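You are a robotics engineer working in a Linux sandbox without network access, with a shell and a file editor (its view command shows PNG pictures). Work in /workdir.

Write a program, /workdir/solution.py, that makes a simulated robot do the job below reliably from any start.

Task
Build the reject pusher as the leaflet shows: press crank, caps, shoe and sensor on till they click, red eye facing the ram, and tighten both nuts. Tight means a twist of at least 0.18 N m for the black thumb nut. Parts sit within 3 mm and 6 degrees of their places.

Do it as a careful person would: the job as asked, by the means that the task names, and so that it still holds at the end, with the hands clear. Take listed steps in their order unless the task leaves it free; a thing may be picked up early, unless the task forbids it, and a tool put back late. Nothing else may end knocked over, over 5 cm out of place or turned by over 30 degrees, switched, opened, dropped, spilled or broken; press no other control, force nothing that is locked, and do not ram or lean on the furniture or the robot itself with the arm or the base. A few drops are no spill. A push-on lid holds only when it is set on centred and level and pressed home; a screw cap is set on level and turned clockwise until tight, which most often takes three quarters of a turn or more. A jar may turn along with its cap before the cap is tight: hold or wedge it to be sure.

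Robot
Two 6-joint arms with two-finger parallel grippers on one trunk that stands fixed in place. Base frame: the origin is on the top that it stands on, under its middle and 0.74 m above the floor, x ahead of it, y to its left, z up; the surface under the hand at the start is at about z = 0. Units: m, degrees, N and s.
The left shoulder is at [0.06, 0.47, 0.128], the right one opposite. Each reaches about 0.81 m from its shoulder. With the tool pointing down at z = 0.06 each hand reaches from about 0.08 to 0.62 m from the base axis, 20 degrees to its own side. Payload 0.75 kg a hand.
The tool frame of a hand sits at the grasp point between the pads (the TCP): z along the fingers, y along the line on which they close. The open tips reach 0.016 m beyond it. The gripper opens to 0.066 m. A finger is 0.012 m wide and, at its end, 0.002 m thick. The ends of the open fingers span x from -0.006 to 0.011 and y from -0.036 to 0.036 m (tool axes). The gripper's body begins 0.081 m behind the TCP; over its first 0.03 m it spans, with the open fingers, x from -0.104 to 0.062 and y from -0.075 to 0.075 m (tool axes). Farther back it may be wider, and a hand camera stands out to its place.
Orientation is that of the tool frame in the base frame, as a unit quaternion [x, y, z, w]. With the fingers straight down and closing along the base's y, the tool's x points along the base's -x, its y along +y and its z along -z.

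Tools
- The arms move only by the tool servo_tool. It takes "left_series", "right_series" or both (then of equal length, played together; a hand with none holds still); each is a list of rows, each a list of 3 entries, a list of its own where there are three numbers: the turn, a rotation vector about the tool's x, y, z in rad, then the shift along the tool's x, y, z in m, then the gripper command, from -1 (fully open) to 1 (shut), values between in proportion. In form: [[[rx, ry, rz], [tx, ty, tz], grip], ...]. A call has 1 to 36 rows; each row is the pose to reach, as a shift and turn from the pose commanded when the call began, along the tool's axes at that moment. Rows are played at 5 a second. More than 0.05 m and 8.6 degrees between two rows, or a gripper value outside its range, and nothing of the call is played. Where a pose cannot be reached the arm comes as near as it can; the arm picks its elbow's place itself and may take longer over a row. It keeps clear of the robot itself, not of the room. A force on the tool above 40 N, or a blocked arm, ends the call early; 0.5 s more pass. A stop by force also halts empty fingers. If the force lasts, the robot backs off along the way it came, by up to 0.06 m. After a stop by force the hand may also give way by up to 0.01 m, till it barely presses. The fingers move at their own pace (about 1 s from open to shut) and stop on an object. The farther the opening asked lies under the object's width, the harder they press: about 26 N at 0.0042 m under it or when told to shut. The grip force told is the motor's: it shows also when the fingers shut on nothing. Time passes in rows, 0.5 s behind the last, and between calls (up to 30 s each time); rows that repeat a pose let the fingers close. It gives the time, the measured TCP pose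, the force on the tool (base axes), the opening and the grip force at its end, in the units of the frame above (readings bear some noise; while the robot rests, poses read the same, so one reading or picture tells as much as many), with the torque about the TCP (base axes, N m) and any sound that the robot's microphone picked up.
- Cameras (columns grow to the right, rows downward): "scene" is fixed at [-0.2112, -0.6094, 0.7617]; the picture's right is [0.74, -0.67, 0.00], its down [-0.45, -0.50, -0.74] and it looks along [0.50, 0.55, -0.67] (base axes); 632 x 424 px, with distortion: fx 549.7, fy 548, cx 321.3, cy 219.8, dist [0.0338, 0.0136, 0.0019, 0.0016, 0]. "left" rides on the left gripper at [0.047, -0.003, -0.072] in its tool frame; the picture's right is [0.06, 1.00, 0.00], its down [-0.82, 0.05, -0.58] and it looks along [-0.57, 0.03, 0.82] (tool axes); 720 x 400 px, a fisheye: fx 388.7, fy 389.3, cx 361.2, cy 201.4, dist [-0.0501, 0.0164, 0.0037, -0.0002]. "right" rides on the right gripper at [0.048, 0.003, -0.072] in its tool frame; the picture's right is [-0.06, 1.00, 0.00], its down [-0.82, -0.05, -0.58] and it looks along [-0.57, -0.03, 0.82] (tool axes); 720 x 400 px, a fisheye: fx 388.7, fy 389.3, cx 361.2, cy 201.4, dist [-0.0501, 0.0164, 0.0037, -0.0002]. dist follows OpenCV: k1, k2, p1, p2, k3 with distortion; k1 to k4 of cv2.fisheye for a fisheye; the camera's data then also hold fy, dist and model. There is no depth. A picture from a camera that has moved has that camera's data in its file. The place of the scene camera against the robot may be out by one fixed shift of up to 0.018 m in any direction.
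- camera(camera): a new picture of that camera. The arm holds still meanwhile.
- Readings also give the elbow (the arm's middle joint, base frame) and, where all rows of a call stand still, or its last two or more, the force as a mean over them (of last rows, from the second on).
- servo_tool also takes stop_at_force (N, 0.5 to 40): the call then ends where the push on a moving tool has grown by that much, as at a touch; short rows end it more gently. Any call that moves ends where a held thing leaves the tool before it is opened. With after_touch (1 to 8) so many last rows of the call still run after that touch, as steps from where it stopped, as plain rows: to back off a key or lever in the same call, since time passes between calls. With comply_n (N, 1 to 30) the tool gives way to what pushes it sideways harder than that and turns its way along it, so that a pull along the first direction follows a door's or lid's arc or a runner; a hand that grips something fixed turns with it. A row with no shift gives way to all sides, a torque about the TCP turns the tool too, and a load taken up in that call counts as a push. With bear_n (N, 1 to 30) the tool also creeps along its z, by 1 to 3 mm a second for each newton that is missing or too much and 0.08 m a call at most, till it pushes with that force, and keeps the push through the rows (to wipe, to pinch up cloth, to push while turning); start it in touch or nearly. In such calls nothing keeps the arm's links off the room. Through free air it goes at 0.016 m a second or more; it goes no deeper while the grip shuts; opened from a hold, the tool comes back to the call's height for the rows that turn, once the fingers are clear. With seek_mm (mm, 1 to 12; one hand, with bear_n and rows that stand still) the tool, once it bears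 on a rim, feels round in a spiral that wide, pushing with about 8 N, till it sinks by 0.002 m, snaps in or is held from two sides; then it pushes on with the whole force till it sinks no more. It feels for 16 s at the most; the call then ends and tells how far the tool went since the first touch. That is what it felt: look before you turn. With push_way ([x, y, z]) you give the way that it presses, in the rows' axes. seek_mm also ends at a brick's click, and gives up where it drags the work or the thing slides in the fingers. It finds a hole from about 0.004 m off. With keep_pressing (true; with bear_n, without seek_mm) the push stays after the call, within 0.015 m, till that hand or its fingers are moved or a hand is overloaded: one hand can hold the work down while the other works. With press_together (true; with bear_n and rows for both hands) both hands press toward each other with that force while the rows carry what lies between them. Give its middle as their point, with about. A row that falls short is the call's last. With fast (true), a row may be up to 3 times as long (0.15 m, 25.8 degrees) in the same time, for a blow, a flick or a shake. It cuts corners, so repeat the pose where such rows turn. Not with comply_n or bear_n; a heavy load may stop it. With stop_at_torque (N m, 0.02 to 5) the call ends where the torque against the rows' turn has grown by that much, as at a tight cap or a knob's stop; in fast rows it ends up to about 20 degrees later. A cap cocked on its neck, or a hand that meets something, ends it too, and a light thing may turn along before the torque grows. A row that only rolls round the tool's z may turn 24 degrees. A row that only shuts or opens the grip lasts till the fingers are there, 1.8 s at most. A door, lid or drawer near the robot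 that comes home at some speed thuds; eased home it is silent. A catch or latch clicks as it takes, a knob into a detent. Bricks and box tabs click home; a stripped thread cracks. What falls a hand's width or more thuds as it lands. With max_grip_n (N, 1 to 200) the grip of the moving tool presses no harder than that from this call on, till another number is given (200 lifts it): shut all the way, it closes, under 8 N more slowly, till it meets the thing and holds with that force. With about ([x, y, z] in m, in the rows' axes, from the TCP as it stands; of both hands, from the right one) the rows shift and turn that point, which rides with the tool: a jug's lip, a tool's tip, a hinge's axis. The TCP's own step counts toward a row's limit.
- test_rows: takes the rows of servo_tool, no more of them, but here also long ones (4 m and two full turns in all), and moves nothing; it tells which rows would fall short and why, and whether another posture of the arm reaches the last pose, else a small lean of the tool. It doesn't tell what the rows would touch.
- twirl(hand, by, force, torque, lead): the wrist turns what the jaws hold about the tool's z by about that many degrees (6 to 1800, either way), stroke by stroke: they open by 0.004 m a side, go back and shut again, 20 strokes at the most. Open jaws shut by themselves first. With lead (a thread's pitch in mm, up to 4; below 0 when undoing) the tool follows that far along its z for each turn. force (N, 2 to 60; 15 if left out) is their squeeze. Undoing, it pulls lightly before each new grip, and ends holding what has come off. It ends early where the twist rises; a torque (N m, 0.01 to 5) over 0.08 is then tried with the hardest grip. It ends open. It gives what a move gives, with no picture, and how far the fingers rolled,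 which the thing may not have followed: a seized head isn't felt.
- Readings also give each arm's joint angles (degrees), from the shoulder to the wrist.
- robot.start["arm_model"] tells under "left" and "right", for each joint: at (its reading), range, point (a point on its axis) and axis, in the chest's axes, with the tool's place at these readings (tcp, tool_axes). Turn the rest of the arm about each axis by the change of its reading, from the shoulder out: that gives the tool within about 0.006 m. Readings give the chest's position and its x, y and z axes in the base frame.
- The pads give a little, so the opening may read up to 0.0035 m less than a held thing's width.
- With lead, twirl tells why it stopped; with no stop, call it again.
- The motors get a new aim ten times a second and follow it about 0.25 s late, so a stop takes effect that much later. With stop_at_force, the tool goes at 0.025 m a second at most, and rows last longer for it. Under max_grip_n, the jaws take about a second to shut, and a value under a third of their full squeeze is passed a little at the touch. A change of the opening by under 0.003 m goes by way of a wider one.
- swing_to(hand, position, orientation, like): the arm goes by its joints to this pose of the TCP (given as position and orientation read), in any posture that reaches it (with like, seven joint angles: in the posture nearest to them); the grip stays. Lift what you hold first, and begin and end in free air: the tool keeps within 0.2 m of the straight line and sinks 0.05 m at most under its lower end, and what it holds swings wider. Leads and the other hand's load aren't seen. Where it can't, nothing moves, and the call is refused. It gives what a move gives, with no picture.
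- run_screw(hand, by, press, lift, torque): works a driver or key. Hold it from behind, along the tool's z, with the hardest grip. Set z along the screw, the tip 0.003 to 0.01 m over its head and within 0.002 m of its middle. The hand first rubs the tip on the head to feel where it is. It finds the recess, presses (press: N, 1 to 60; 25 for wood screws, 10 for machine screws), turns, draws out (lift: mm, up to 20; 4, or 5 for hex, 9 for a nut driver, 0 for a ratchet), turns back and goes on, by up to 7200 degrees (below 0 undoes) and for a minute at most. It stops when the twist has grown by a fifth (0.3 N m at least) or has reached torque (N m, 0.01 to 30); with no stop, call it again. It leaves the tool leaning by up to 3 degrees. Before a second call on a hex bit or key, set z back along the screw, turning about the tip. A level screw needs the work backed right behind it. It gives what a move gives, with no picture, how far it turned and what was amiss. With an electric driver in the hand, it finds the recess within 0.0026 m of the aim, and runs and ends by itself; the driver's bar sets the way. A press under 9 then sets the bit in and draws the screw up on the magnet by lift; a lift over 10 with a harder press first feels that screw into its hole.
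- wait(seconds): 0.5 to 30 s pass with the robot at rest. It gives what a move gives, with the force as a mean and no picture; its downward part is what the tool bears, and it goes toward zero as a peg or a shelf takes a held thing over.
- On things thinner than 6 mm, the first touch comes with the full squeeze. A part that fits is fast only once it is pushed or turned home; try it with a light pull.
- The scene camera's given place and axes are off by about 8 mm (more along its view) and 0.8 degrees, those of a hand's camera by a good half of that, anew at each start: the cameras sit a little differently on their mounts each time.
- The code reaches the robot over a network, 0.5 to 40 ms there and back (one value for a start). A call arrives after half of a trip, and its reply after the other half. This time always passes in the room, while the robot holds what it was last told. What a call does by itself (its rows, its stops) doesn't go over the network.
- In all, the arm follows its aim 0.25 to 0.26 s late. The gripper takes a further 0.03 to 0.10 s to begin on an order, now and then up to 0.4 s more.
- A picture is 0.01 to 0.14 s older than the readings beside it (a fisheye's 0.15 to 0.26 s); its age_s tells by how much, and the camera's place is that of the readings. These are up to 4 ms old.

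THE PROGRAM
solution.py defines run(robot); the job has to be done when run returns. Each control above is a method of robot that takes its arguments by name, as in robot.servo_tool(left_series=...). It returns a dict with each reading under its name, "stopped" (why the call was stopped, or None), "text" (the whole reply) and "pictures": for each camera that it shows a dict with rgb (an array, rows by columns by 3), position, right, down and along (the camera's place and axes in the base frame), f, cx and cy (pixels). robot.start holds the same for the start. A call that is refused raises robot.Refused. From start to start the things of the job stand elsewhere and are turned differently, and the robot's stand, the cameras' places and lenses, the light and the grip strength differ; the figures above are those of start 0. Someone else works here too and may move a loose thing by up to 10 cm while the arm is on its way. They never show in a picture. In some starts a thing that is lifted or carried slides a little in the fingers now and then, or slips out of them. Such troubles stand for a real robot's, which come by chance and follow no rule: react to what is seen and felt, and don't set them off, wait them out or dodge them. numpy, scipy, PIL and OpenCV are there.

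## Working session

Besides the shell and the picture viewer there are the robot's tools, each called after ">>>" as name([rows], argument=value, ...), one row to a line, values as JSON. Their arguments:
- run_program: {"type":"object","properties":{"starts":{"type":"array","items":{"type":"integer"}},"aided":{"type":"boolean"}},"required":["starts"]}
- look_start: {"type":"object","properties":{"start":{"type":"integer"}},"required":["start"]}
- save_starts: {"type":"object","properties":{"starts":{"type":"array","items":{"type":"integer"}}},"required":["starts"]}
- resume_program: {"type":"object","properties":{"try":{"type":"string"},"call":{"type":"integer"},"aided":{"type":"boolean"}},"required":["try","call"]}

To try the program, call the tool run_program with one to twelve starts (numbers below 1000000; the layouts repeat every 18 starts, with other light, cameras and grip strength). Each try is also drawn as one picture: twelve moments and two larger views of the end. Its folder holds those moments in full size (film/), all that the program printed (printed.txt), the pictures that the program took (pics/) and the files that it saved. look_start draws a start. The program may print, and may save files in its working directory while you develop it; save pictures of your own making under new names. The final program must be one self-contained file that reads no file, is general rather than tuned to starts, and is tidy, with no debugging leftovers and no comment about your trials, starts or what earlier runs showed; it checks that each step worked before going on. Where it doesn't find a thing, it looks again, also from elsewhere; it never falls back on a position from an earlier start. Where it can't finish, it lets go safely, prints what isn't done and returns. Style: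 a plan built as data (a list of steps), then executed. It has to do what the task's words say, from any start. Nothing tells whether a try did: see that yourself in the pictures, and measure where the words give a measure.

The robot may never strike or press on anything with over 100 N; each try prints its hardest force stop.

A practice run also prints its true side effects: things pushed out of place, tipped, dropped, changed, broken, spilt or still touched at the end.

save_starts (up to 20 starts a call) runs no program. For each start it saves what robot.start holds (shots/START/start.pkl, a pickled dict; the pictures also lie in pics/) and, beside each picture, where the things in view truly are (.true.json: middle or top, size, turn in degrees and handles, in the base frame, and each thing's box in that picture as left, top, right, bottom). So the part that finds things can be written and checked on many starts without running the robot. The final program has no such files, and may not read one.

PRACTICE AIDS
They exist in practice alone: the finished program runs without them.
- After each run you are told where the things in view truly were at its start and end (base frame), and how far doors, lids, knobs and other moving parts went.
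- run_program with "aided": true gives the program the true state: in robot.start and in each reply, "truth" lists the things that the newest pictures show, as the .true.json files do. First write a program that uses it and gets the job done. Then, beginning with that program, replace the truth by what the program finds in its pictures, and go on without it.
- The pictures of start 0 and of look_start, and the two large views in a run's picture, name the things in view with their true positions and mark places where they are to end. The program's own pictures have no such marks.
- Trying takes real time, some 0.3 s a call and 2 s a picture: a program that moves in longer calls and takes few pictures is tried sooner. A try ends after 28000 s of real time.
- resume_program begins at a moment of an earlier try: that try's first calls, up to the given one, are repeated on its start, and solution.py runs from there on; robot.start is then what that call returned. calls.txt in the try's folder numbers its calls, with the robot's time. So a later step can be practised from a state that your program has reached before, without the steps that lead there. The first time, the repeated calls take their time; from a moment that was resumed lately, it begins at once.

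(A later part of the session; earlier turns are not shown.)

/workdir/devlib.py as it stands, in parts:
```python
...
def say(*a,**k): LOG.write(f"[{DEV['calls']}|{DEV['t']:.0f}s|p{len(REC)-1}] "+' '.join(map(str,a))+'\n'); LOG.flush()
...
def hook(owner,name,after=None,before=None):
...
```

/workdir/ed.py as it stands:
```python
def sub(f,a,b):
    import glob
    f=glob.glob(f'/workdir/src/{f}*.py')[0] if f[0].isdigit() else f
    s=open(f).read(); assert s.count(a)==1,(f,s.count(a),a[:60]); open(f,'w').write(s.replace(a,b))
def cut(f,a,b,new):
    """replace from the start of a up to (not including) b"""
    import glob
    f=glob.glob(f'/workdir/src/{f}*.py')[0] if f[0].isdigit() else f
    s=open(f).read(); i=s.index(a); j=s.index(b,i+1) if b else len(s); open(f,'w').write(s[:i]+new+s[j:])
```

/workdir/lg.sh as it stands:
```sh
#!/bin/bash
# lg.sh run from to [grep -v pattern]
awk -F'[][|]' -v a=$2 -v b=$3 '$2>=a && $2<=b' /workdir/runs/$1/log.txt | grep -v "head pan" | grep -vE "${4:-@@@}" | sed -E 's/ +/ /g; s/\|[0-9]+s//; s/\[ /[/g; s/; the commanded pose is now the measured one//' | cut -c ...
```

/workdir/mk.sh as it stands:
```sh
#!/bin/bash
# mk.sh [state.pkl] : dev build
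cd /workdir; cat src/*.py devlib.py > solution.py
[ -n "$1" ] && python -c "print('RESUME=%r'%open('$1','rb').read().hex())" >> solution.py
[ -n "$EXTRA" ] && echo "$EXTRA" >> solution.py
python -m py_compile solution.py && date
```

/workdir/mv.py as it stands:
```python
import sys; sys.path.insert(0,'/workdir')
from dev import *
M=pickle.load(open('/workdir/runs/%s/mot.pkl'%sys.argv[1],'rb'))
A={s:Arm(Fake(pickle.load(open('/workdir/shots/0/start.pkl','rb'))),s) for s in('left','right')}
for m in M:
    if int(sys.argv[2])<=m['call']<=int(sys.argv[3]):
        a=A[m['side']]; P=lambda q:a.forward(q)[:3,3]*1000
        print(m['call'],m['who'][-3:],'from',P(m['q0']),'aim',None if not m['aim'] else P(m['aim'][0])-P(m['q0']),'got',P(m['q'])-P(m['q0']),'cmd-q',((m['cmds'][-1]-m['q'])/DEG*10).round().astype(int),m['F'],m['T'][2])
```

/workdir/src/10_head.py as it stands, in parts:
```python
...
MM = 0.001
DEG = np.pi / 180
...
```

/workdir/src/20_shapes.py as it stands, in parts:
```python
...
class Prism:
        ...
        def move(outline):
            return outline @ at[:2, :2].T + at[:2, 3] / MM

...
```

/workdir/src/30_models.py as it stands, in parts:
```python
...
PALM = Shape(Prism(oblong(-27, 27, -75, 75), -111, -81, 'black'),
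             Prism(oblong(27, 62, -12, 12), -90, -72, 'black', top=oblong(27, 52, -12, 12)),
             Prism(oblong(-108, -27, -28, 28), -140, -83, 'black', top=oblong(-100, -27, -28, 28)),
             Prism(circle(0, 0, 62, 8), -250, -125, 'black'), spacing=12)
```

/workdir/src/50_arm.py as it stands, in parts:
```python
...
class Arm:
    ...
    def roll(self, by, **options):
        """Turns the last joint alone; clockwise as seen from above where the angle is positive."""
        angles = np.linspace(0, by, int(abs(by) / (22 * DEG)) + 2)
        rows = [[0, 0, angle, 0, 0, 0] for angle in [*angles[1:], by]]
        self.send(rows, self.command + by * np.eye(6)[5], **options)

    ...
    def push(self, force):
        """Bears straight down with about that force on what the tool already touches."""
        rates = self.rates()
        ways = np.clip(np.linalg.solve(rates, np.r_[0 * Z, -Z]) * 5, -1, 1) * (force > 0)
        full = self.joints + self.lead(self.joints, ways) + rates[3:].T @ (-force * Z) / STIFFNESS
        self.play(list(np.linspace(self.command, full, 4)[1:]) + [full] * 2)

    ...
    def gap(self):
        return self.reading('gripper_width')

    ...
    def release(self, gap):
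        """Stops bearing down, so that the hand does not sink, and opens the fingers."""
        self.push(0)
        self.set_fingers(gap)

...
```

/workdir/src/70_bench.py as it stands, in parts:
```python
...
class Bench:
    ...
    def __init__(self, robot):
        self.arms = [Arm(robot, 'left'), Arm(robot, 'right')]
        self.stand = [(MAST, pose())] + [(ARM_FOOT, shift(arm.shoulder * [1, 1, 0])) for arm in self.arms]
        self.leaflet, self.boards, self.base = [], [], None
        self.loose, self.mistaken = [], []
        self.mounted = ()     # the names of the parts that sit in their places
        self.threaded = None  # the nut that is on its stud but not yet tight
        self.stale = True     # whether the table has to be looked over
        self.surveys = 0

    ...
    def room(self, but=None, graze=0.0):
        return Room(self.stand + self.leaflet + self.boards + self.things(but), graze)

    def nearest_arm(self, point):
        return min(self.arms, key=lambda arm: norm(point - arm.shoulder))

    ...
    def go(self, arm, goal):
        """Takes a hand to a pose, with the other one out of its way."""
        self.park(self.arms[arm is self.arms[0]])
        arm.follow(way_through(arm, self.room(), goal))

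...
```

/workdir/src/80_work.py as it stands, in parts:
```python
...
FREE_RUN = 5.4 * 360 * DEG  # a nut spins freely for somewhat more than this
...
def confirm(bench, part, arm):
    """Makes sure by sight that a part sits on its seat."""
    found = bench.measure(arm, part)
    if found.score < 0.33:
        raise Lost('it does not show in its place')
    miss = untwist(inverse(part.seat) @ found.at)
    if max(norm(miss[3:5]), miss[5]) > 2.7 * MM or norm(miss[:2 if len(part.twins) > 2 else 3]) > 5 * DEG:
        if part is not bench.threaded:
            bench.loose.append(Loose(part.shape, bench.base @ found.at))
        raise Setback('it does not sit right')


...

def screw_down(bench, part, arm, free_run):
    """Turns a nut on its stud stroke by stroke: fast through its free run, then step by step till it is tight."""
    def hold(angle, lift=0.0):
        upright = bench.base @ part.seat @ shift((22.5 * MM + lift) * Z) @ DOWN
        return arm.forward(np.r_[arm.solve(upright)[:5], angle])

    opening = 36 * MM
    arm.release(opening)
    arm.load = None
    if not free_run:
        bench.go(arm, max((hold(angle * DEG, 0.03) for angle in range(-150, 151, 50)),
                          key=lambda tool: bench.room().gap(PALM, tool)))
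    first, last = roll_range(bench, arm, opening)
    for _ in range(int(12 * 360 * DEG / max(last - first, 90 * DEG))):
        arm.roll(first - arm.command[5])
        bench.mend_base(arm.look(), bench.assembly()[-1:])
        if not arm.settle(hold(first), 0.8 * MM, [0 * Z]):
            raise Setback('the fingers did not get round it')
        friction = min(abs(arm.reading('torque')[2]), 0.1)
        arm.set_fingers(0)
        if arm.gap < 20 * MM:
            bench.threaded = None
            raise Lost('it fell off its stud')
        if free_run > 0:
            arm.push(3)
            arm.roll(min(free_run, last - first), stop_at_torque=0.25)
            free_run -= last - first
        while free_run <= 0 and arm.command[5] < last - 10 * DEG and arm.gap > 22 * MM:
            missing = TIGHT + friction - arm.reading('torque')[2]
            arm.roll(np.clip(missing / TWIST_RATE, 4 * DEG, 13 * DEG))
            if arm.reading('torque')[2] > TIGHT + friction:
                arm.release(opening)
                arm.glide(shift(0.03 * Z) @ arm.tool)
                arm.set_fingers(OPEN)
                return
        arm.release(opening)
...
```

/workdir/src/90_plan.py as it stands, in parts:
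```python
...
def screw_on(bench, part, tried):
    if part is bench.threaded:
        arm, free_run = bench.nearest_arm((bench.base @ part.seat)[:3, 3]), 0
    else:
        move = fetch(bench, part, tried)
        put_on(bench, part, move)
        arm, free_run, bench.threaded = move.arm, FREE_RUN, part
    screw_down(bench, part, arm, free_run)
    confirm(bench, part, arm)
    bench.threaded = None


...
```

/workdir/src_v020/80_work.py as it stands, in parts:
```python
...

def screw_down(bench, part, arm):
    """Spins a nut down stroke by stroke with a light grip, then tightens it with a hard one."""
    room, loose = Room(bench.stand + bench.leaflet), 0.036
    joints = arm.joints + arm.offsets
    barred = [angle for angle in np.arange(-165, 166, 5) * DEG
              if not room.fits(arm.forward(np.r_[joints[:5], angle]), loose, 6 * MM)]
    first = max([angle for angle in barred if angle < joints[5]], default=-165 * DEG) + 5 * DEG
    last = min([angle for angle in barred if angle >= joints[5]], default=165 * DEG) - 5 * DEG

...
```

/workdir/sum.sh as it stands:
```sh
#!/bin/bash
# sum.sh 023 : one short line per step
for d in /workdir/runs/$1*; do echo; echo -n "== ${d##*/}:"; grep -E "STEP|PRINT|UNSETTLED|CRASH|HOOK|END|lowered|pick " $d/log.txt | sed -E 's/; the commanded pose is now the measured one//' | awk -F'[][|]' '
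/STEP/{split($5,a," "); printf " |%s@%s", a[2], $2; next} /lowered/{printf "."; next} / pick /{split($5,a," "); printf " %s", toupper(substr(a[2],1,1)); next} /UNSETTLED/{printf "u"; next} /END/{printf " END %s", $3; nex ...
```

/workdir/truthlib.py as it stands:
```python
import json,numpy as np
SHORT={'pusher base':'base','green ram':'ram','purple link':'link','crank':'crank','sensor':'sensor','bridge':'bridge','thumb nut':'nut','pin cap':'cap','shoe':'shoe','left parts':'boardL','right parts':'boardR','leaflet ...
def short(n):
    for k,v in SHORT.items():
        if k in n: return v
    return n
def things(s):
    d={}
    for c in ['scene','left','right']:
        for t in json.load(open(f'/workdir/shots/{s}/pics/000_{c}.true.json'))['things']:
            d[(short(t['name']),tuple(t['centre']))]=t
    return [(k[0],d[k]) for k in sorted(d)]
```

```bash
cd /workdir && ./lg.sh 023_start15 440 470 | grep -v "refit"; python mv.py 023_start15 446 457;  ./lg.sh 023_start9 736 760; python mv.py 023_start9 748 759
```

```text
[441|p136] lower from [-0.1 -0.1 13.1]
[444|p136] lowered; left [-0.3 -0.8 8.7] F [0.4, -0.6, 12.2]
[450|p137] push 3 z 81.1 [-1.5, -0.7, 10.4]
[451|p137] roll 320 to 159 [295.9 -77.9 80. ] [-1.6, -2.1, 8.4] 0.02 0.0231
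[455|p138] ~ stopped in row 2 (right hand): the held thing left the tool
[455|p138] PRINT first nut: stopped in row 2 (right hand): the held thing left the tool
[455|p138] free_hands
448 ['glide', 'follow', 'safe'] from [295.4 -80.3  77.3] aim [ 0.29 -0.83  2.79] got [ 0.6 -0.9  2.5] cmd-q [ -2 -24 -10   1   4  -2] [-2.5, -2.2, -7.9] 0.0
449 ['screw_down', 'set_fingers', 'safe'] from [296.  -81.2  79.8] aim None got [0.5 0.3 0.6] cmd-q [ -2 -24  -8   1   3  -1] [-1.4, -2.2, -2.0] -0.05
450 ['screw_down', 'push', 'safe'] from [296.5 -80.9  80.4] aim None got [ 0.1 -0.1 -0.4] cmd-q [ 0  1  4  0 -2  0] [-1.5, -0.7, 10.4] -0.07
452 ['screw_down', 'set_fingers', 'safe'] from [295.5 -80.5  78.9] aim None got [ 0.1  0.2 -0.2] cmd-q [-2  1  2  0  1  3] [2.2, 3.1, 1.8] 0.03
456 ['glide', 'follow', 'safe'] from [296.6 -81.1  75.5] aim [ 0.02 -0.03 30.03] got [ 1.4  1.4 38. ] cmd-q [  1 -16  -5   1   2   0] [-0.9, -1.7, -8.1] 0.02
[736|p172] refit BASE 0.66 n899 [-0. -0. -0.1 -0. 0.2 0.1]
[736|p172] refit BASE 0.64 n511 [-0.2 0. -0.2 0. -0.7 0.3]
[736|p172] SEAT link score 0.75 n538 [-1.3 0.1 0.2 0.9 -0.5 0.6] clicked False
[736|p172] STEP crank cap cpu 116 rss 235 06:48:21
[744|p175] identify CAP 0.81 marks 0.89 tilt 98 yaw -115 [260.5 -347.3 10.6] foot 0.8 3
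[744|p175] pick right w18 open26 lean60 cost0.0 q [-3.1 -2.3 150.6 55.2 51.2 -115.8] -> [387.2 -349.8 3.1] [16. 37.2 85.4 6.9 96.9 9.1]
[746|p176] refit CAP 0.57 n94 [-0.8 0. 0.1 0. -0.3 0.3]
[749|p177] refit CAP 0.54 n93 [-0.7 0. 0.1 -0.1 -0.3 -0.6]
[758|p177] UNSETTLED [0.3 -0.4 0.2 -1.5 -1.3 -0.7]
[758|p177] PRINT crank cap: the fingers did not get round it
[758|p177] free_hands
748 ['glide', 'follow', 'safe'] from [ 257.7 -374.6   56. ] aim [ -0.76  12.32 -14.63] got [ -0.3  12.4 -14.3] cmd-q [-1 -1  5  6 -3 -7] [0.9, -2.8, 6.7] 0.24
750 ['glide', 'follow', 'safe'] from [ 257.4 -362.2   41.7] aim [  0.03  13.68 -16.11] got [  0.4  12.  -15.2] cmd-q [ 4  4  3  8 -3 -4] [-2.2, -10.3, 17.0] 0.18
751 ['glide', 'follow', 'safe'] from [ 257.8 -350.2   26.5] aim [-0.37  1.68 -0.91] got [0. 0. 0.] cmd-q [ 5  5  2  8 -3 -5] [-2.1, -10.1, 18.7] 0.1
752 ['glide', 'follow', 'safe'] from [ 257.8 -350.2   26.5] aim [-0.37  1.68 -0.91] got [ 0.2 -0.1 -0.1] cmd-q [ 6  5  1  9 -3 -6] [-5.2, -15.0, 20.1] 0.15
753 ['glide', 'follow', 'safe'] from [ 258.  -350.3   26.4] aim [-0.57  1.78 -0.81] got [0. 0. 0.] cmd-q [ 7  6  3 10 -3 -6] [-4.1, -16.5, 20.8] 0.12
754 ['glide', 'follow', 'safe'] from [ 258.  -350.3   26.4] aim [-0.57  1.78 -0.81] got [-0.   0.  -0.1] cmd-q [ 7  7  3 10 -2 -7] [-4.4, -16.1, 21.7] 0.07
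755 ['glide', 'follow', 'safe'] from [ 258.  -350.3   26.3] aim [-0.57  1.78 -0.71] got [0.9 1.9 0.5] cmd-q [ 5  6  1  3  1 -1] [-2.1, -8.3, 13.4] 0.05
756 ['glide', 'follow', 'safe'] from [ 258.9 -348.4   26.8] aim [-1.47 -0.12 -1.21] got [ 0.2  0.  -0.1] cmd-q [ 5  6  1 -2 -1  6] [-2.8, -10.1, 17.2] 0.14
757 ['glide', 'follow', 'safe'] from [ 259.1 -348.4   26.7] aim [-1.67 -0.12 -1.11] got [ 0.   0.1 -0. ] cmd-q [ 6  6  3 -3  1  3] [-2.5, -8.3, 16.9] -0.18
758 ['glide', 'follow', 'safe'] from [ 259.1 -348.3   26.7] aim [-1.67 -0.22 -1.11] got [0.1 0.  0. ] cmd-q [ 6  6  3 -4 -1  3] [-1.7, -6.7, 17.6] -0.18
759 ['glide', 'follow', 'safe'] from [ 259.2 -348.3   26.7] aim [ -0.64 -19.3   22.75] got [ -0.4 -19.7  21.3] cmd-q [ -1 -14  -5   1   3   1] [0.0, 1.0, -10.4] -0.23
```

```bash
cd /workdir && python - <<'E'
from ed import *
sub('80','''    if max(norm(miss[3:5]), miss[5]) > 2.7 * MM or norm(miss[:2 if len(part.twins) > 2 else 3]) > 5 * DEG:''',
'''    if max(norm(miss[3:5]), miss[5]) > 3 * MM or norm(miss[:2 if len(part.twins) > 2 else 3]) > 5 * DEG:''')
sub('80','def screw_down(bench, part, arm, free_run):','def screw_down(bench, part, arm):')
sub('80','''    arm.release(opening)
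    arm.load = None
    if not free_run:
        bench.go(arm, max((hold(angle * DEG, 0.03) for angle in range(-150, 151, 50)),
                          key=lambda tool: bench.room().gap(PALM, tool)))
''','''    arm.release(opening)
    if not arm.load:
        bench.go(arm, max((hold(angle * DEG, 0.03) for angle in range(-150, 151, 50)),
                          key=lambda tool: bench.room().gap(PALM, tool)))
    arm.load = None
''')
sub('80','''        if free_run > 0:
            arm.push(3)
            arm.roll(min(free_run, last - first), stop_at_torque=0.25)
            free_run -= last - first
        while free_run <= 0 and''','''        if spin := min(bench.free_run, last - first):
            bench.free_run -= spin
            arm.push(3)
            arm.roll(spin, stop_at_torque=0.25)
        while not bench.free_run and''')
sub('90','''        arm, free_run = bench.nearest_arm((bench.base @ part.seat)[:3, 3]), 0
''','''        arm = bench.nearest_arm((bench.base @ part.seat)[:3, 3])
''')
sub('90','''        arm, free_run, bench.threaded = move.arm, FREE_RUN, part
    screw_down(bench, part, arm, free_run)''','''        arm, bench.threaded, bench.free_run = move.arm, part, FREE_RUN
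    screw_down(bench, part, arm)''')
sub('70','''        self.stale = True ''','''        self.free_run = 0.0   # how far that nut may still be spun without care
        self.stale = True ''')
E
cat >> devlib.py <<'E'
hook(Arm,'shies',lambda r,a,t,g: r and DEV.__setitem__('shy',DEV.get('shy',0)+1))
hook(None,'ways_to_take',lambda r,*a: DEV.get('shy') and say('  shied',DEV.pop('shy'),'left',len(r)))
E
cat sim.py | head -40; EXTRA="TRIES=4" ./mk.sh
```

```text
# offline check of the planner on the true layouts (tilted parts as identified in runs)
from dev import *
from truthlib import things
import os
SH=dict(sensor=SENSOR,crank=CRANK,ram=RAM,bridge=BRIDGE,nut=NUT,link=LINK,cap=CAP,shoe=SHOE)
def tpose(t): return shift([*t['centre'][:2],max(0,t['foot_top_z'][0])])@turn(Z*t['yaw']*DEG)
def teleport(self,path,free=True): self.joints=np.array(path[-1]); self.rows=getattr(self,'rows',0)+len(path)
Arm.follow=teleport
def box_mid(sh,at): P=carry(at,sh.points); return (P.min(0)+P.max(0))/2
def seen(s):
    for f in glob.glob('runs/0[2-9]*/log.pkl')+glob.glob('runs/019*/log.pkl'):
        if int(re.findall(r'start(\d+)',f)[0])%18==s%18:
            for r in pickle.load(open(f,'rb')):
                if 'ident' in r and r['fits'][0][2]>.55: yield r['fits'][0][:2]
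def bench_of(s,rng=None):
    b=Bench(Fake(pickle.load(open(f'shots/{s}/start.pkl','rb')))); T=things(s); T=T if len(T)==14 else things(s+18); S=list(seen(s))
    for n,t in T:
        at=tpose(t)
        if n=='base': b.base=at
        elif n=='leaflet': b.leaflet=[(leaflet(436),at@turn(Z*90*DEG)@shift([-.0965,0,0]))]
        elif n.startswith('board'): b.boards.append((BOARD,at))
        else:
            sh=SH[n]; real=[a for k,a in S if k==n.upper() and norm(box_mid(sh,a)-t['centre'])<.015 and abs(between(a[:3,2],Z)/DEG-t['tilt'])<6]
            if real: at=shift(t['centre']-box_mid(sh,real[0]))@real[0]
            else:
                up=Z if t['tilt']<40 else carry(turn(X*t['tilt']*DEG*(-1 if n=='ram' else 1)),Z)
                at=sh.laid(up,t['yaw']*DEG,at[:3,3]+Z*(.008 if 0<t['tilt']<40 else 0))
            if rng: at=shift(rng.normal(0,[1.5,1.5,.7])*MM)@turned(at,rng.normal(0,1,3)*DEG*(1 if t['tilt'] else Z))
            b.loose.append(Loose(sh,at))
    for a in b.arms: a.joints=a.solve(a.home); a.reply=dict(a.reply)
    return b
def setgap(a,g): a.reply[a.side+'_gripper_width']=min(OPEN,g)
def tl(T): return round(between(T[:3,2],-Z)/DEG)
if __name__=='__main__':
  rng=np.random.default_rng(int(sys.argv[2])) if len(sys.argv)>2 else None
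  for s in eval(sys.argv[1]):
    b=bench_of(s,rng); line=f'{s}:'; t0=time.time()
    for part in PARTS.values():
        goal=(b.base@part.seat)[:3,3]; item=min((i for i in b.loose if i.shape is part.shape),key=lambda i:norm(i.at[:3,3]-goal)); line+=' | '+part.name.split()[-1]
        try:
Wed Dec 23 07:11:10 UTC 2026
```

>>> run_program(starts=[1,2,3,7,8,12,13,14,16,17], aided=true)

```text
start 1: the program ran to its end; ended at 1512 s after 909 calls; force stops 0; side effects: none; picture: runs/024_start1/film.png
truly, at the start (base frame, m): pusher base with its motor middle [0.226, -0.003, 0.034], turned -87.0 degrees; green ram middle [0.118, 0.27, 0.023], turned 128.0 degrees; purple link middle [0.277, 0.243, 0.019], turned -98.0 degrees; white bridge middle [0.352, 0.022, 0.005], turned 143.0 degrees; pink crank disc middle [0.364, 0.269, 0.014], turned -120.0 degrees; yellow pin cap middle [0.175, -0.19, 0.015], turned 40.0 degrees; yellow pin cap middle [0.267, -0.414, 0.007], turned 20.0 degrees; black thumb nut middle [0.317, -0.414, 0.012], turned 5.0 degrees; black thumb nut middle [0.371, -0.215, 0.008], turned 83.0 degrees; pink pusher shoe middle [0.188, -0.367, 0.018], turned 134.0 degrees; blue sensor middle [0.229, 0.341, 0.024], turned -61.0 degrees; left parts board of the reject pusher middle [0.243, 0.295, 0.008], turned -98.0 degrees; leaflet middle [0.539, -0.084, 0.133], turned -97.0 degrees; right parts board of the reject pusher middle [0.252, -0.29, 0.004], turned -94.0 degrees
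truly, at the end (base frame, m): pusher base with its motor middle [0.225, -0.004, 0.034], turned -87.0 degrees; green ram middle [0.229, -0.061, 0.046], turned -87.0 degrees; purple link middle [0.232, 0.033, 0.052], turned -100.0 degrees; white bridge middle [0.228, -0.066, 0.053], turned -87.0 degrees; pink crank disc middle [0.222, 0.071, 0.05], turned -87.0 degrees; yellow pin cap middle [0.24, 0.072, 0.063], turned 175.0 degrees; yellow pin cap middle [0.226, -0.006, 0.063], turned 23.0 degrees; black thumb nut middle [0.197, -0.067, 0.066], turned -72.0 degrees; black thumb nut middle [0.259, -0.064, 0.066], turned 106.0 degrees; pink pusher shoe middle [0.232, -0.122, 0.058], turned -87.0 degrees; blue sensor middle [0.265, 0.018, 0.034], turned -87.0 degrees; right parts board of the reject pusher middle [0.252, -0.29, 0.004], turned -94.0 degrees; left parts board of the reject pusher middle [0.243, 0.296, 0.008], turned -98.0 degrees; leaflet middle [0.539, -0.084, 0.133], turned -97.0 degrees

start 2: the program ran to its end; ended at 1281 s after 874 calls; force stops 0; side effects: none; picture: runs/024_start2/film.png
truly, at the start (base frame, m): pusher base with its motor middle [0.255, 0.02, 0.034], turned -87.0 degrees; green ram middle [0.389, 0.311, 0.018], turned -82.0 degrees; purple link middle [0.303, 0.266, 0.019], turned -90.0 degrees; white bridge middle [0.335, -0.419, 0.005], turned -104.0 degrees; pink crank disc middle [0.283, 0.493, 0.014], turned 100.0 degrees; yellow pin cap middle [0.15, -0.085, 0.007], turned -80.0 degrees; yellow pin cap middle [0.035, -0.248, 0.007], turned 33.0 degrees; black thumb nut middle [0.232, -0.409, 0.008], turned 28.0 degrees; black thumb nut middle [0.357, -0.093, 0.008], turned 80.0 degrees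; pink pusher shoe middle [0.216, -0.286, 0.018], turned 27.0 degrees; blue sensor middle [0.257, 0.249, 0.024], turned 56.0 degrees; leaflet middle [0.517, 0.013, 0.133], turned -91.0 degrees; left parts board of the reject pusher middle [0.263, 0.314, 0.008], turned -90.0 degrees; right parts board of the reject pusher middle [0.263, -0.246, 0.004], turned -90.0 degrees
truly, at the end (base frame, m): pusher base with its motor middle [0.255, 0.02, 0.034], turned -87.0 degrees; green ram middle [0.258, -0.038, 0.046], turned -87.0 degrees; purple link middle [0.262, 0.056, 0.052], turned -100.0 degrees; white bridge middle [0.258, -0.042, 0.053], turned -87.0 degrees; pink crank disc middle [0.251, 0.095, 0.05], turned -86.0 degrees; yellow pin cap middle [0.269, 0.096, 0.063], turned 123.0 degrees; black thumb nut middle [0.227, -0.044, 0.066], turned 65.0 degrees; black thumb nut middle [0.289, -0.041, 0.066], turned 80.0 degrees; pink pusher shoe middle [0.261, -0.099, 0.058], turned -87.0 degrees; blue sensor middle [0.295, 0.042, 0.034], turned -87.0 degrees; left parts board of the reject pusher middle [0.263, 0.314, 0.008], turned -90.0 degrees; right parts board of the reject pusher middle [0.263, -0.246, 0.004], turned -90.0 degrees; leaflet middle [0.517, 0.013, 0.133], turned -91.0 degrees

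start 3: the program ran to its end; ended at 1497 s after 1081 calls; force stops 0; side effects: none; picture: runs/024_start3/film.png
truly, at the start (base frame, m): pusher base with its motor middle [0.213, -0.016, 0.034], turned -90.0 degrees; green ram middle [0.085, 0.202, 0.024], turned -169.0 degrees; purple link middle [0.235, 0.222, 0.019], turned -98.0 degrees; white bridge middle [0.413, -0.346, 0.005], turned -142.0 degrees; pink crank disc middle [0.176, 0.333, 0.022], turned -86.0 degrees; yellow pin cap middle [0.074, -0.316, 0.007], turned 95.0 degrees; yellow pin cap middle [0.163, -0.343, 0.015], turned 83.0 degrees; black thumb nut middle [0.307, -0.188, 0.011], turned 156.0 degrees; black thumb nut middle [0.079, -0.269, 0.008], turned 114.0 degrees; pink pusher shoe middle [0.219, -0.21, 0.018], turned 50.0 degrees; blue sensor middle [0.199, 0.204, 0.024], turned -107.0 degrees; leaflet middle [0.479, 0.066, 0.133], turned -78.0 degrees; left parts board of the reject pusher middle [0.202, 0.275, 0.008], turned -98.0 degrees; right parts board of the reject pusher middle [0.223, -0.301, 0.004], turned -90.0 degrees
truly, at the end (base frame, m): pusher base with its motor middle [0.202, -0.022, 0.034], turned -94.0 degrees; green ram middle [0.198, -0.079, 0.046], turned -94.0 degrees; purple link middle [0.214, 0.013, 0.052], turned -107.0 degrees; white bridge middle [0.198, -0.084, 0.053], turned -94.0 degrees; pink crank disc middle [0.208, 0.053, 0.05], turned -95.0 degrees; yellow pin cap middle [0.226, 0.051, 0.063], turned -126.0 degrees; yellow pin cap middle [0.202, -0.024, 0.063], turned 88.0 degrees; black thumb nut middle [0.229, -0.086, 0.066], turned 73.0 degrees; black thumb nut middle [0.167, -0.082, 0.066], turned 30.0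 degrees; pink pusher shoe middle [0.194, -0.14, 0.058], turned -94.0 degrees; blue sensor middle [0.245, -0.005, 0.034], turned -94.0 degrees; right parts board of the reject pusher middle [0.222, -0.301, 0.004], turned -90.0 degrees; left parts board of the reject pusher middle [0.202, 0.275, 0.008], turned -98.0 degrees; leaflet middle [0.479, 0.066, 0.133], turned -78.0 degrees

start 7: the program ran to its end; ended at 1325 s after 780 calls; force stops 0; side effects: none; picture: runs/024_start7/film.png
truly, at the start (base frame, m): pusher base with its motor middle [0.212, -0.011, 0.034], turned -90.0 degrees; green ram middle [0.114, 0.194, 0.025], turned 6.0 degrees; purple link middle [0.244, 0.227, 0.019], turned -78.0 degrees; white bridge middle [0.245, -0.286, 0.013], turned -98.0 degrees; pink crank disc middle [0.131, 0.28, 0.022], turned 93.0 degrees; yellow pin cap middle [0.33, -0.299, 0.007], turned 92.0 degrees; yellow pin cap middle [0.284, -0.386, 0.015], turned -92.0 degrees; black thumb nut middle [0.321, -0.146, 0.008], turned -25.0 degrees; black thumb nut middle [0.136, -0.238, 0.016], turned -38.0 degrees; pink pusher shoe middle [0.087, -0.121, 0.01], turned 33.0 degrees; blue sensor middle [0.378, 0.285, 0.016], turned -51.0 degrees; leaflet middle [0.466, -0.094, 0.133], turned -93.0 degrees; left parts board of the reject pusher middle [0.195, 0.266, 0.008], turned -78.0 degrees; right parts board of the reject pusher middle [0.208, -0.288, 0.004], turned -87.0 degrees
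truly, at the end (base frame, m): pusher base with its motor middle [0.212, -0.012, 0.034], turned -90.0 degrees; green ram middle [0.212, -0.069, 0.046], turned -90.0 degrees; purple link middle [0.221, 0.025, 0.052], turned -103.0 degrees; white bridge middle [0.211, -0.073, 0.053], turned -90.0 degrees; pink crank disc middle [0.212, 0.063, 0.05], turned -89.0 degrees; yellow pin cap middle [0.23, 0.064, 0.063], turned -139.0 degrees; yellow pin cap middle [0.212, -0.014, 0.063], turned -33.0 degrees; black thumb nut middle [0.242, -0.074, 0.066], turned -4.0 degrees; black thumb nut middle [0.18, -0.073, 0.066], turned -82.0 degrees; pink pusher shoe middle [0.211, -0.13, 0.058], turned -90.0 degrees; blue sensor middle [0.253, 0.008, 0.034], turned -90.0 degrees; right parts board of the reject pusher middle [0.208, -0.288, 0.004], turned -87.0 degrees; left parts board of the reject pusher middle [0.195, 0.266, 0.008], turned -78.0 degrees; leaflet middle [0.466, -0.094, 0.133], turned -93.0 degrees

start 8: the program ran to its end; ended at 1503 s after 840 calls; force stops 0; side effects: none; picture: runs/024_start8/film.png
truly, at the start (base frame, m): pusher base with its motor middle [0.263, -0.016, 0.034], turned -90.0 degrees; green ram middle [0.161, 0.203, 0.018], turned -90.0 degrees; purple link middle [0.303, 0.216, 0.019], turned -90.0 degrees; white bridge middle [0.415, -0.321, 0.005], turned -36.0 degrees; pink crank disc middle [0.356, 0.39, 0.019], turned -169.0 degrees; yellow pin cap middle [0.277, -0.316, 0.015], turned -59.0 degrees; yellow pin cap middle [0.179, -0.256, 0.015], turned 156.0 degrees; black thumb nut middle [0.359, -0.158, 0.008], turned -72.0 degrees; black thumb nut middle [0.227, -0.196, 0.016], turned 133.0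 degrees; pink pusher shoe middle [0.231, -0.264, 0.018], turned 89.0 degrees; blue sensor middle [0.21, 0.285, 0.024], turned -166.0 degrees; leaflet middle [0.517, -0.012, 0.133], turned -91.0 degrees; left parts board of the reject pusher middle [0.263, 0.264, 0.008], turned -90.0 degrees; right parts board of the reject pusher middle [0.263, -0.296, 0.004], turned -90.0 degrees
truly, at the end (base frame, m): pusher base with its motor middle [0.26, -0.015, 0.034], turned -89.0 degrees; green ram middle [0.261, -0.072, 0.046], turned -89.0 degrees; purple link middle [0.268, 0.021, 0.052], turned -102.0 degrees; white bridge middle [0.26, -0.077, 0.053], turned 91.0 degrees; pink crank disc middle [0.259, 0.06, 0.05], turned -89.0 degrees; yellow pin cap middle [0.26, -0.017, 0.063], turned -14.0 degrees; yellow pin cap middle [0.277, 0.06, 0.063], turned -120.0 degrees; black thumb nut middle [0.292, -0.077, 0.066], turned -25.0 degrees; black thumb nut middle [0.23, -0.078, 0.066], turned 93.0 degrees; pink pusher shoe middle [0.262, -0.133, 0.058], turned -89.0 degrees; blue sensor middle [0.301, 0.006, 0.034], turned -89.0 degrees; right parts board of the reject pusher middle [0.257, -0.3, 0.004], turned -88.0 degrees; left parts board of the reject pusher middle [0.263, 0.264, 0.008], turned -90.0 degrees; leaflet middle [0.517, -0.012, 0.133], turned -91.0 degrees

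start 12: the program ran to its end; ended at 1610 s after 1122 calls; force stops 0; side effects: none; picture: runs/024_start12/film.png
truly, at the start (base frame, m): pusher base with its motor middle [0.224, 0.031, 0.034], turned 28.0 degrees; green ram middle [0.326, 0.489, 0.018], turned 5.0 degrees; purple link middle [0.303, 0.266, 0.019], turned -90.0 degrees; white bridge middle [0.17, -0.375, 0.005], turned -88.0 degrees; pink crank disc middle [0.172, 0.311, 0.021], turned 83.0 degrees; yellow pin cap middle [0.174, -0.119, 0.007], turned 68.0 degrees; yellow pin cap middle [0.192, -0.316, 0.015], turned -55.0 degrees; black thumb nut middle [0.242, -0.236, 0.016], turned -63.0 degrees; black thumb nut middle [0.134, -0.285, 0.008], turned 79.0 degrees; pink pusher shoe middle [0.345, -0.181, 0.018], turned 172.0 degrees; blue sensor middle [0.393, 0.367, 0.016], turned 88.0 degrees; right parts board of the reject pusher middle [0.263, -0.246, 0.004], turned -90.0 degrees; leaflet middle [0.547, 0.104, 0.133], turned -105.0 degrees; left parts board of the reject pusher middle [0.263, 0.314, 0.008], turned -90.0 degrees
truly, at the end (base frame, m): pusher base with its motor middle [0.223, 0.032, 0.034], turned 29.0 degrees; green ram middle [0.274, 0.06, 0.046], turned 29.0 degrees; purple link middle [0.188, 0.022, 0.052], turned 16.0 degrees; white bridge middle [0.278, 0.062, 0.053], turned -151.0 degrees; pink crank disc middle [0.158, -0.004, 0.05], turned 29.0 degrees; yellow pin cap middle [0.149, 0.012, 0.063], turned -39.0 degrees; yellow pin cap middle [0.226, 0.033, 0.063], turned -132.0 degrees; black thumb nut middle [0.263, 0.089, 0.066], turned -98.0 degrees; black thumb nut middle [0.293, 0.035, 0.066], turned -8.0 degrees; pink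 pusher shoe middle [0.328, 0.09, 0.058], turned 29.0 degrees; blue sensor middle [0.186, 0.058, 0.034], turned 29.0 degrees; left parts board of the reject pusher middle [0.263, 0.314, 0.008], turned -90.0 degrees; right parts board of the reject pusher middle [0.259, -0.244, 0.004], turned -91.0 degrees; leaflet middle [0.547, 0.104, 0.133], turned -105.0 degrees

start 13: the program ran to its end; ended at 1337 s after 857 calls; force stops 0; side effects: none; picture: runs/024_start13/film.png
truly, at the start (base frame, m): pusher base with its motor middle [0.277, 0.017, 0.034], turned -90.0 degrees; green ram middle [0.132, 0.28, 0.024], turned -35.0 degrees; purple link middle [0.287, 0.278, 0.019], turned -88.0 degrees; white bridge middle [0.075, -0.191, 0.005], turned -141.0 degrees; pink crank disc middle [0.521, 0.377, 0.014], turned -135.0 degrees; yellow pin cap middle [0.304, -0.387, 0.007], turned -140.0 degrees; yellow pin cap middle [0.423, -0.257, 0.007], turned -6.0 degrees; black thumb nut middle [0.245, -0.403, 0.008], turned 11.0 degrees; black thumb nut middle [0.163, -0.283, 0.008], turned -90.0 degrees; pink pusher shoe middle [0.105, -0.073, 0.01], turned -124.0 degrees; leaflet middle [0.514, 0.018, 0.133], turned -100.0 degrees; right parts board of the reject pusher middle [0.263, -0.246, 0.004], turned -90.0 degrees; left parts board of the reject pusher middle [0.245, 0.325, 0.008], turned -88.0 degrees
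truly, at the end (base frame, m): pusher base with its motor middle [0.277, 0.017, 0.034], turned -91.0 degrees; green ram middle [0.277, -0.041, 0.046], turned -91.0 degrees; purple link middle [0.286, 0.053, 0.052], turned -103.0 degrees; white bridge middle [0.277, -0.045, 0.053], turned 90.0 degrees; pink crank disc middle [0.278, 0.092, 0.05], turned -91.0 degrees; yellow pin cap middle [0.277, 0.014, 0.063], turned -81.0 degrees; yellow pin cap middle [0.296, 0.091, 0.063], turned 35.0 degrees; black thumb nut middle [0.245, -0.045, 0.066], turned 42.0 degrees; black thumb nut middle [0.307, -0.046, 0.066], turned -42.0 degrees; pink pusher shoe middle [0.276, -0.102, 0.058], turned -90.0 degrees; blue sensor middle [0.318, 0.036, 0.034], turned -90.0 degrees; left parts board of the reject pusher middle [0.245, 0.325, 0.008], turned -88.0 degrees; right parts board of the reject pusher middle [0.263, -0.246, 0.004], turned -90.0 degrees; leaflet middle [0.514, 0.018, 0.133], turned -100.0 degrees

start 14: the program ran to its end; ended at 1296 s after 800 calls; force stops 0; side effects: none; picture: runs/024_start14/film.png
truly, at the start (base frame, m): pusher base with its motor middle [0.285, -0.019, 0.034], turned -78.0 degrees; green ram middle [0.051, 0.264, 0.018], turned -83.0 degrees; purple link middle [0.303, 0.216, 0.019], turned -90.0 degrees; white bridge middle [0.18, -0.232, 0.013], turned 59.0 degrees; pink crank disc middle [0.137, 0.186, 0.014], turned -110.0 degrees; yellow pin cap middle [0.435, -0.33, 0.007], turned 29.0 degrees; yellow pin cap middle [0.194, -0.313, 0.015], turned -27.0 degrees; black thumb nut middle [0.076, -0.146, 0.008], turned -170.0 degrees; black thumb nut middle [0.323, -0.327, 0.016], turned 166.0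 degrees; pink pusher shoe middle [0.268, -0.47, 0.01], turned -125.0 degrees; blue sensor middle [0.29, 0.381, 0.016], turned -106.0 degrees; right parts board of the reject pusher middle [0.263, -0.296, 0.004], turned -90.0 degrees; left parts board of the reject pusher middle [0.263, 0.264, 0.008], turned -90.0 degrees; leaflet middle [0.529, 0.033, 0.133], turned -77.0 degrees
truly, at the end (base frame, m): pusher base with its motor middle [0.284, -0.02, 0.034], turned -79.0 degrees; green ram middle [0.295, -0.077, 0.046], turned -79.0 degrees; purple link middle [0.286, 0.017, 0.052], turned -92.0 degrees; white bridge middle [0.297, -0.08, 0.053], turned -78.0 degrees; pink crank disc middle [0.269, 0.054, 0.05], turned -78.0 degrees; yellow pin cap middle [0.285, -0.023, 0.063], turned 76.0 degrees; yellow pin cap middle [0.287, 0.057, 0.063], turned -140.0 degrees; black thumb nut middle [0.265, -0.087, 0.066], turned 131.0 degrees; black thumb nut middle [0.326, -0.075, 0.066], turned -150.0 degrees; pink pusher shoe middle [0.307, -0.136, 0.058], turned -79.0 degrees; blue sensor middle [0.32, 0.008, 0.034], turned -79.0 degrees; right parts board of the reject pusher middle [0.263, -0.296, 0.004], turned -90.0 degrees; left parts board of the reject pusher middle [0.263, 0.264, 0.008], turned -90.0 degrees; leaflet middle [0.529, 0.033, 0.133], turned -77.0 degrees

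start 16: the program ran to its end; ended at 1540 s after 1154 calls; force stops 0; side effects: none; picture: runs/024_start16/film.png
truly, at the start (base frame, m): pusher base with its motor middle [0.149, -0.014, 0.034], turned 79.0 degrees; green ram middle [0.034, 0.199, 0.018], turned 18.0 degrees; purple link middle [0.303, 0.216, 0.019], turned -90.0 degrees; white bridge middle [0.173, -0.227, 0.011], turned 180.0 degrees; pink crank disc middle [0.111, 0.333, 0.014], turned 95.0 degrees; yellow pin cap middle [0.368, -0.272, 0.007], turned 152.0 degrees; yellow pin cap middle [0.376, -0.161, 0.007], turned -66.0 degrees; black thumb nut middle [0.372, 0.021, 0.008], turned -118.0 degrees; black thumb nut middle [0.244, -0.459, 0.008], turned 82.0 degrees; pink pusher shoe middle [0.356, -0.365, 0.016], turned -78.0 degrees; blue sensor middle [0.219, 0.439, 0.016], turned 154.0 degrees; leaflet middle [0.507, -0.07, 0.133], turned -90.0 degrees; left parts board of the reject pusher middle [0.263, 0.264, 0.008], turned -90.0 degrees; right parts board of the reject pusher middle [0.263, -0.296, 0.004], turned -90.0 degrees
truly, at the end (base frame, m): pusher base with its motor middle [0.149, -0.013, 0.034], turned 79.0 degrees; green ram middle [0.16, 0.044, 0.046], turned 78.0 degrees; purple link middle [0.133, -0.046, 0.052], turned 67.0 degrees; white bridge middle [0.162, 0.048, 0.053], turned -101.0 degrees; pink crank disc middle [0.134, -0.087, 0.05], turned 78.0 degrees; yellow pin cap middle [0.149, -0.009, 0.063], turned 53.0 degrees; yellow pin cap middle [0.116, -0.083, 0.063], turned -139.0 degrees; black thumb nut middle [0.131, 0.054, 0.066], turned 180.0 degrees; black thumb nut middle [0.192, 0.041, 0.066], turned -92.0 degrees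; pink pusher shoe middle [0.173, 0.104, 0.058], turned 79.0 degrees; blue sensor middle [0.105, -0.025, 0.034], turned 79.0 degrees; right parts board of the reject pusher middle [0.263, -0.296, 0.004], turned -90.0 degrees; left parts board of the reject pusher middle [0.263, 0.264, 0.008], turned -90.0 degrees; leaflet middle [0.507, -0.07, 0.133], turned -90.0 degrees

start 17: the program ran to its end; ended at 1485 s after 1066 calls; force stops 0; side effects: none; picture: runs/024_start17/film.png
truly, at the start (base frame, m): pusher base with its motor middle [0.272, 0.042, 0.034], turned -90.0 degrees; green ram middle [0.026, 0.301, 0.018], turned 53.0 degrees; purple link middle [0.303, 0.266, 0.019], turned -90.0 degrees; white bridge middle [0.381, -0.178, 0.005], turned -179.0 degrees; pink crank disc middle [0.253, 0.489, 0.014], turned -177.0 degrees; yellow pin cap middle [0.38, -0.058, 0.007], turned 162.0 degrees; yellow pin cap middle [0.288, -0.245, 0.015], turned 150.0 degrees; black thumb nut middle [0.095, -0.32, 0.008], turned 46.0 degrees; black thumb nut middle [0.248, -0.405, 0.008], turned -168.0 degrees; pink pusher shoe middle [0.114, -0.052, 0.01], turned 171.0 degrees; blue sensor middle [0.186, 0.115, 0.016], turned -6.0 degrees; right parts board of the reject pusher middle [0.263, -0.246, 0.004], turned -90.0 degrees; leaflet middle [0.539, 0.093, 0.133], turned -90.0 degrees; left parts board of the reject pusher middle [0.263, 0.314, 0.008], turned -90.0 degrees
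truly, at the end (base frame, m): pusher base with its motor middle [0.273, 0.043, 0.034], turned -90.0 degrees; green ram middle [0.273, -0.015, 0.046], turned -90.0 degrees; purple link middle [0.282, 0.078, 0.052], turned -103.0 degrees; white bridge middle [0.272, -0.02, 0.053], turned 90.0 degrees; pink crank disc middle [0.273, 0.118, 0.05], turned -91.0 degrees; yellow pin cap middle [0.291, 0.117, 0.063], turned 135.0 degrees; yellow pin cap middle [0.273, 0.04, 0.063], turned -176.0 degrees; black thumb nut middle [0.303, -0.02, 0.066], turned 47.0 degrees; black thumb nut middle [0.241, -0.019, 0.066], turned -143.0 degrees; pink pusher shoe middle [0.272, -0.076, 0.058], turned -90.0 degrees; blue sensor middle [0.314, 0.062, 0.034], turned -90.0 degrees; left parts board of the reject pusher middle [0.263, 0.314, 0.008], turned -90.0 degrees; right parts board of the reject pusher middle [0.263, -0.241, 0.004], turned -90.0 degrees; leaflet middle [0.539, 0.093, 0.133], turned -90.0 degrees
```

```bash
cd /workdir; ./sum.sh 024
```

```text
== 024_start1: |survey@0 |sensor@70 L.
      !![116 p42] PRINT sensor: it popped loose  R.. |crank@171 L. |ram@208 L. |bridge@289 R. |first@337 R... |second@479 R. R. R. |link@659 L. |crank@717 R. |ram@754 R. |shoe@791 R. R. END 1512s
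== 024_start12: |survey@0 |sensor@70 L. |crank@107 L. |ram@243 L. |bridge@297 R. |first@369 R. L
      !![406 p84] PRINT first nut: it has moved 
      !![418 p87] PRINT first nut: it is not where it was seen  L... |second@641 R. L. |link@886 L. |crank@939 R. |ram@977 R. |shoe@1069 R.. END 1610s
== 024_start13: |survey@0 |sensor@70 L. |crank@115 L. |ram@153 L. R. |bridge@262 R. |first@309 R. |second@446 R. R. |link@679 L. |crank@732 R. |ram@770 R. |shoe@807 R. END 1336s
== 024_start14: |survey@0 |sensor@71 L. |crank@115 L. |ram@151 L. R. |bridge@248 R. |first@291 R... |second@444 R. |link@557 L. |crank@607 R. |ram@713 R. |shoe@752 R. END 1296s
== 024_start16: |survey@0 |sensor@71 L. R. |crank@148 L. R. |ram@459 L. |bridge@522 R. |first@571 L. |second@729 R. L. |link@969 L. |crank@1021 R. |ram@1059 R. |shoe@1096 Ru.. END 1540s
== 024_start17: |survey@0 |sensor@71 L. |crank@108
      !![114 p44] PRINT crank: it is not where it was seen  L. |ram@223 L. |bridge@331 R. |first@373 R. R. |second@676 R. R. |link@896 L. |crank@945 L. |ram@984 R. |shoe@1025 R. END 1485s
== 024_start2: |survey@0 |sensor@71 L. |crank@111 L. |ram@170 L. |bridge@228 R. |first@267 R... |second@417 R. R. |link@701 L. |crank@754 L. |ram@796 R. |shoe@837 R. END 1281s
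== 024_start3: |survey@0 |sensor@70 L. |crank@106
      !![113 p45] PRINT crank: it is not where it was seen  L. |ram@223 L.. |bridge@292 R. |first@334 R. R. |second@486 R. |link@724 L. |crank@782 R. |ram@895 R. |shoe@1045 R. END 1497s
== 024_start7: |survey@0 |sensor@70 L. |crank@105 L. |ram@207 L. |bridge@258 R. |first@300 R... |second@440 R. |link@558 L. |crank@614 R.
      !![655 p132] PRINT crank cap: it popped loose  L. |ram@703 R. |shoe@745 R. END 1325s
== 024_start8: |survey@0 |sensor@71 L. |crank@111 L..........
      !![236 p63] PRINT crank: it would not go on . L. |ram@283 L. R. |bridge@362 R. |first@401 R. |second@516 R. |link@632 L. |crank@680 R.
      !![724 p159] PRINT crank cap: it popped loose  L. |ram@761 R. |shoe@799 R. END 1504s
```

```bash
cd /workdir && ./lg.sh 024_start1 94 117 'refit'; python mv.py 024_start1 104 113; echo; ./lg.sh 024_start7 638 655 refit; python mv.py 024_start7 644 652; echo; ./lg.sh 024_start8 708 724 refit;  python mv.py 024_start8 714 721
```

```text
[96|p37] held [-0.1 0.1 0. 0.4 0.2 -0.4] gap 0.0129 32.8
[103|p40] lower from [-0. 0.1 13.8]
[108|p40] ~ heard: snap
[108|p40] lowered; left [-0.2 -0.4 2. ] F [5.3, -9.4, 13.2]
[109|p40] ~ heard: pop
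[116|p42] SEAT sensor score 0.66 n285 [0.9 0.1 0.1 -0.5 0.1 0.9] clicked False
[116|p42] PRINT sensor: it popped loose
[116|p42] free_hands
104 ['glide', 'follow', 'safe'] from [267.   17.4  63.8] aim [ 0.05 -0.06 -3.  ] got [-0.7  0.5 -3.5] cmd-q [ 1 -2 -2 -1  0  3] [1.5, -4.6, 5.1] -0.03
105 ['glide', 'follow', 'safe'] from [266.3  17.9  60.3] aim [ 0.75 -0.55 -3.  ] got [ 0.2 -0.3 -1.7] cmd-q [ 1 -2  1  1 -4  1] [-1.0, 1.4, 5.6] -0.02
106 ['glide', 'follow', 'safe'] from [266.5  17.6  58.6] aim [ 0.55 -0.25 -3.  ] got [ 0.4 -0.5 -3.4] cmd-q [ 1 -4  2  0 -3 -2] [1.5, -3.0, 4.0] 0.0
107 ['glide', 'follow', 'safe'] from [266.9  17.1  55.2] aim [ 0.15  0.25 -3.  ] got [-0.  -0.2 -2.3] cmd-q [ 1 -4  4 -2 -5  0] [2.5, -4.4, 6.2] 0.0
108 ['glide', 'follow', 'safe'] from [266.9  16.9  52.9] aim [ 0.15  0.45 -2.89] got [ 0.   0.1 -0.9] cmd-q [ 1 -3  5 -2 -6  3] [5.3, -9.4, 13.2] 0.01
109 ['release', 'push', 'safe'] from [266.9  17.   52. ] aim None got [-0.2  0.4  0.3] cmd-q [  0 -14  -4  -1  -1   1] [-4.7, 10.3, -5.1] 0.04
110 ['release', 'set_fingers', 'safe'] from [266.7  17.4  52.3] aim None got [0.  0.  0.1] cmd-q [  0 -14  -3  -1  -2   0] [-3.4, 9.4, -2.3] 0.0
111 ['glide', 'follow', 'safe'] from [266.7  17.4  52.4] aim [ 0.17 -0.01 49.99] got [ 0.6 -0.6 49.3] cmd-q [  0 -29  -4   0  -1  -1] [-1.1, 2.3, -7.9] 0.04
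112 ['let_go', 'set_fingers', 'safe'] from [267.3  16.8 101.7] aim None got [0.2 0.2 1.1] cmd-q [  0 -28  -3   0  -3  -1] [-0.5, 0.5, -6.7] 0.03
113 ['go', 'follow', 'safe'] from [267.5  17.  102.8] aim [20.16  9.49  2.8 ] got [19.4 10.4  1.8] cmd-q [ 2 -4  0 -5 -3  5] [-0.5, -1.2, 3.2] -0.06

[642|p130] lower from [-0. -0. 11.8]
[647|p130] ~ heard: snap
[647|p130] lowered; left [-0.1 1. 3.7] F [5.7, 13.5, 12.3]
[648|p130] ~ heard: pop
[655|p132] SEAT crank cap score 0.72 n187 [-0.6 0.7 -0. -0.5 0.6 1.3] clicked False
[655|p132] PRINT crank cap: it popped loose
[655|p132] free_hands
644 ['glide', 'follow', 'safe'] from [234.6  53.   83.3] aim [-0.34 -0.37 -2.99] got [-0.6  0.1 -2.7] cmd-q [-2 -3  0  3 -1 -3] [1.4, 5.0, 6.4] 0.02
645 ['glide', 'follow', 'safe'] from [234.   53.1  80.6] aim [ 0.28 -0.47 -2.99] got [ 0.3 -0.1 -2.2] cmd-q [-2 -1 -1  2  1 -4] [2.4, 10.2, 8.7] 0.06
646 ['glide', 'follow', 'safe'] from [234.3  53.   78.4] aim [-0.01 -0.36 -2.99] got [ 0.2  0.7 -0.3] cmd-q [-1  0  0  0  0 -2] [3.1, 11.2, 11.4] 0.09
647 ['glide', 'follow', 'safe'] from [234.5  53.7  78.1] aim [-0.21 -1.06 -2.98] got [-0.3 -0.1 -0.8] cmd-q [-1  0 -1 -1  3  0] [5.7, 13.5, 12.3] 0.08
648 ['release', 'push', 'safe'] from [234.2  53.6  77.3] aim None got [-0.   0.3  1.2] cmd-q [ -1 -13  -3   1  -2   0] [2.6, 5.5, 2.7] 0.06
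649 ['release', 'set_fingers', 'safe'] from [234.2  53.9  78.5] aim None got [-0.   0.1  0.1] cmd-q [ -1 -13  -3   0  -2   0] [-0.1, -1.0, 0.6] 0.03
650 ['glide', 'follow', 'safe'] from [234.2  54.   78.6] aim [  3.03 -12.9   48.17] got [  3.1 -13.3  47.1] cmd-q [ -2 -24 -12   0   4   1] [1.3, 1.9, -7.3] -0.08
651 ['let_go', 'set_fingers', 'safe'] from [237.3  40.7 125.7] aim None got [ 0.6 -0.1  1.3] cmd-q [ -1 -24  -9  -1   0  -1] [-1.1, -0.5, -7.0] -0.08
652 ['go', 'follow', 'safe'] from [237.9  40.6 127. ] aim [-11.29   0.68   2.35] got [-10.8  -0.1   0.6] cmd-q [  1 -24  -3   0   0  -3] [8.8, 22.5, 3.0] -0.03

[711|p157] lower from [-0.1 0.4 13.1]
[716|p157] ~ heard: snap
[716|p157] lowered; left [0.8 -1. 0.6] F [0.6, -0.2, 8.3]
[717|p157] ~ heard: pop
[724|p159] SEAT crank cap score 0.65 n187 [-0.8 0.5 0. -0.1 0.3 0.8] clicked False
[724|p159] PRINT crank cap: it popped loose
[724|p159] free_hands
714 ['glide', 'follow', 'safe'] from [277.5  54.9  72.7] aim [-0.89  1.27 -2.99] got [ 0.   0.7 -2.4] cmd-q [ 2 -3 -4  0 -5  2] [-6.1, -14.4, 0.8] 0.05
715 ['glide', 'follow', 'safe'] from [277.5  55.6  70.3] aim [-0.91  0.57 -2.21] got [-0.1  0.  -0.6] cmd-q [ 2 -1  2  4 -5 -4] [2.8, 1.7, 10.4] 0.1
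716 ['glide', 'follow', 'safe'] from [277.4  55.6  69.7] aim [-0.81  0.57 -1.61] got [ 0.  -0.4 -1. ] cmd-q [ 2 -2  1  2 -4 -1] [0.6, -0.2, 8.3] 0.03
717 ['release', 'push', 'safe'] from [277.4  55.2  68.7] aim None got [-0.2 -0.   0.3] cmd-q [ -1 -14  -3   1  -1  -1] [2.7, 6.5, 0.9] 0.03
718 ['release', 'set_fingers', 'safe'] from [277.2  55.2  69. ] aim None got [ 0.4 -0.1  0.7] cmd-q [ -1 -13  -5   3   1  -1] [3.3, 7.6, 0.2] 0.02
719 ['glide', 'follow', 'safe'] from [277.6  55.1  69.7] aim [  5.26 -16.31  47.03] got [  5.7 -15.9  47.5] cmd-q [ -1 -27  -6  -3   0   2] [1.1, 2.1, -6.7] -0.06
720 ['let_go', 'set_fingers', 'safe'] from [283.3  39.2 117.2] aim None got [ 0.3 -0.1  0.8] cmd-q [  0 -26  -7  -3   1   1] [3.5, 6.5, -4.4] 0.02
721 ['go', 'follow', 'safe'] from [283.6  39.1 118. ] aim [-15.7    6.47   9.45] got [-15.4   6.8  11.4] cmd-q [  1 -27  -3  -2  -3  -1] [5.2, 10.5, -2.7] -0.04
```

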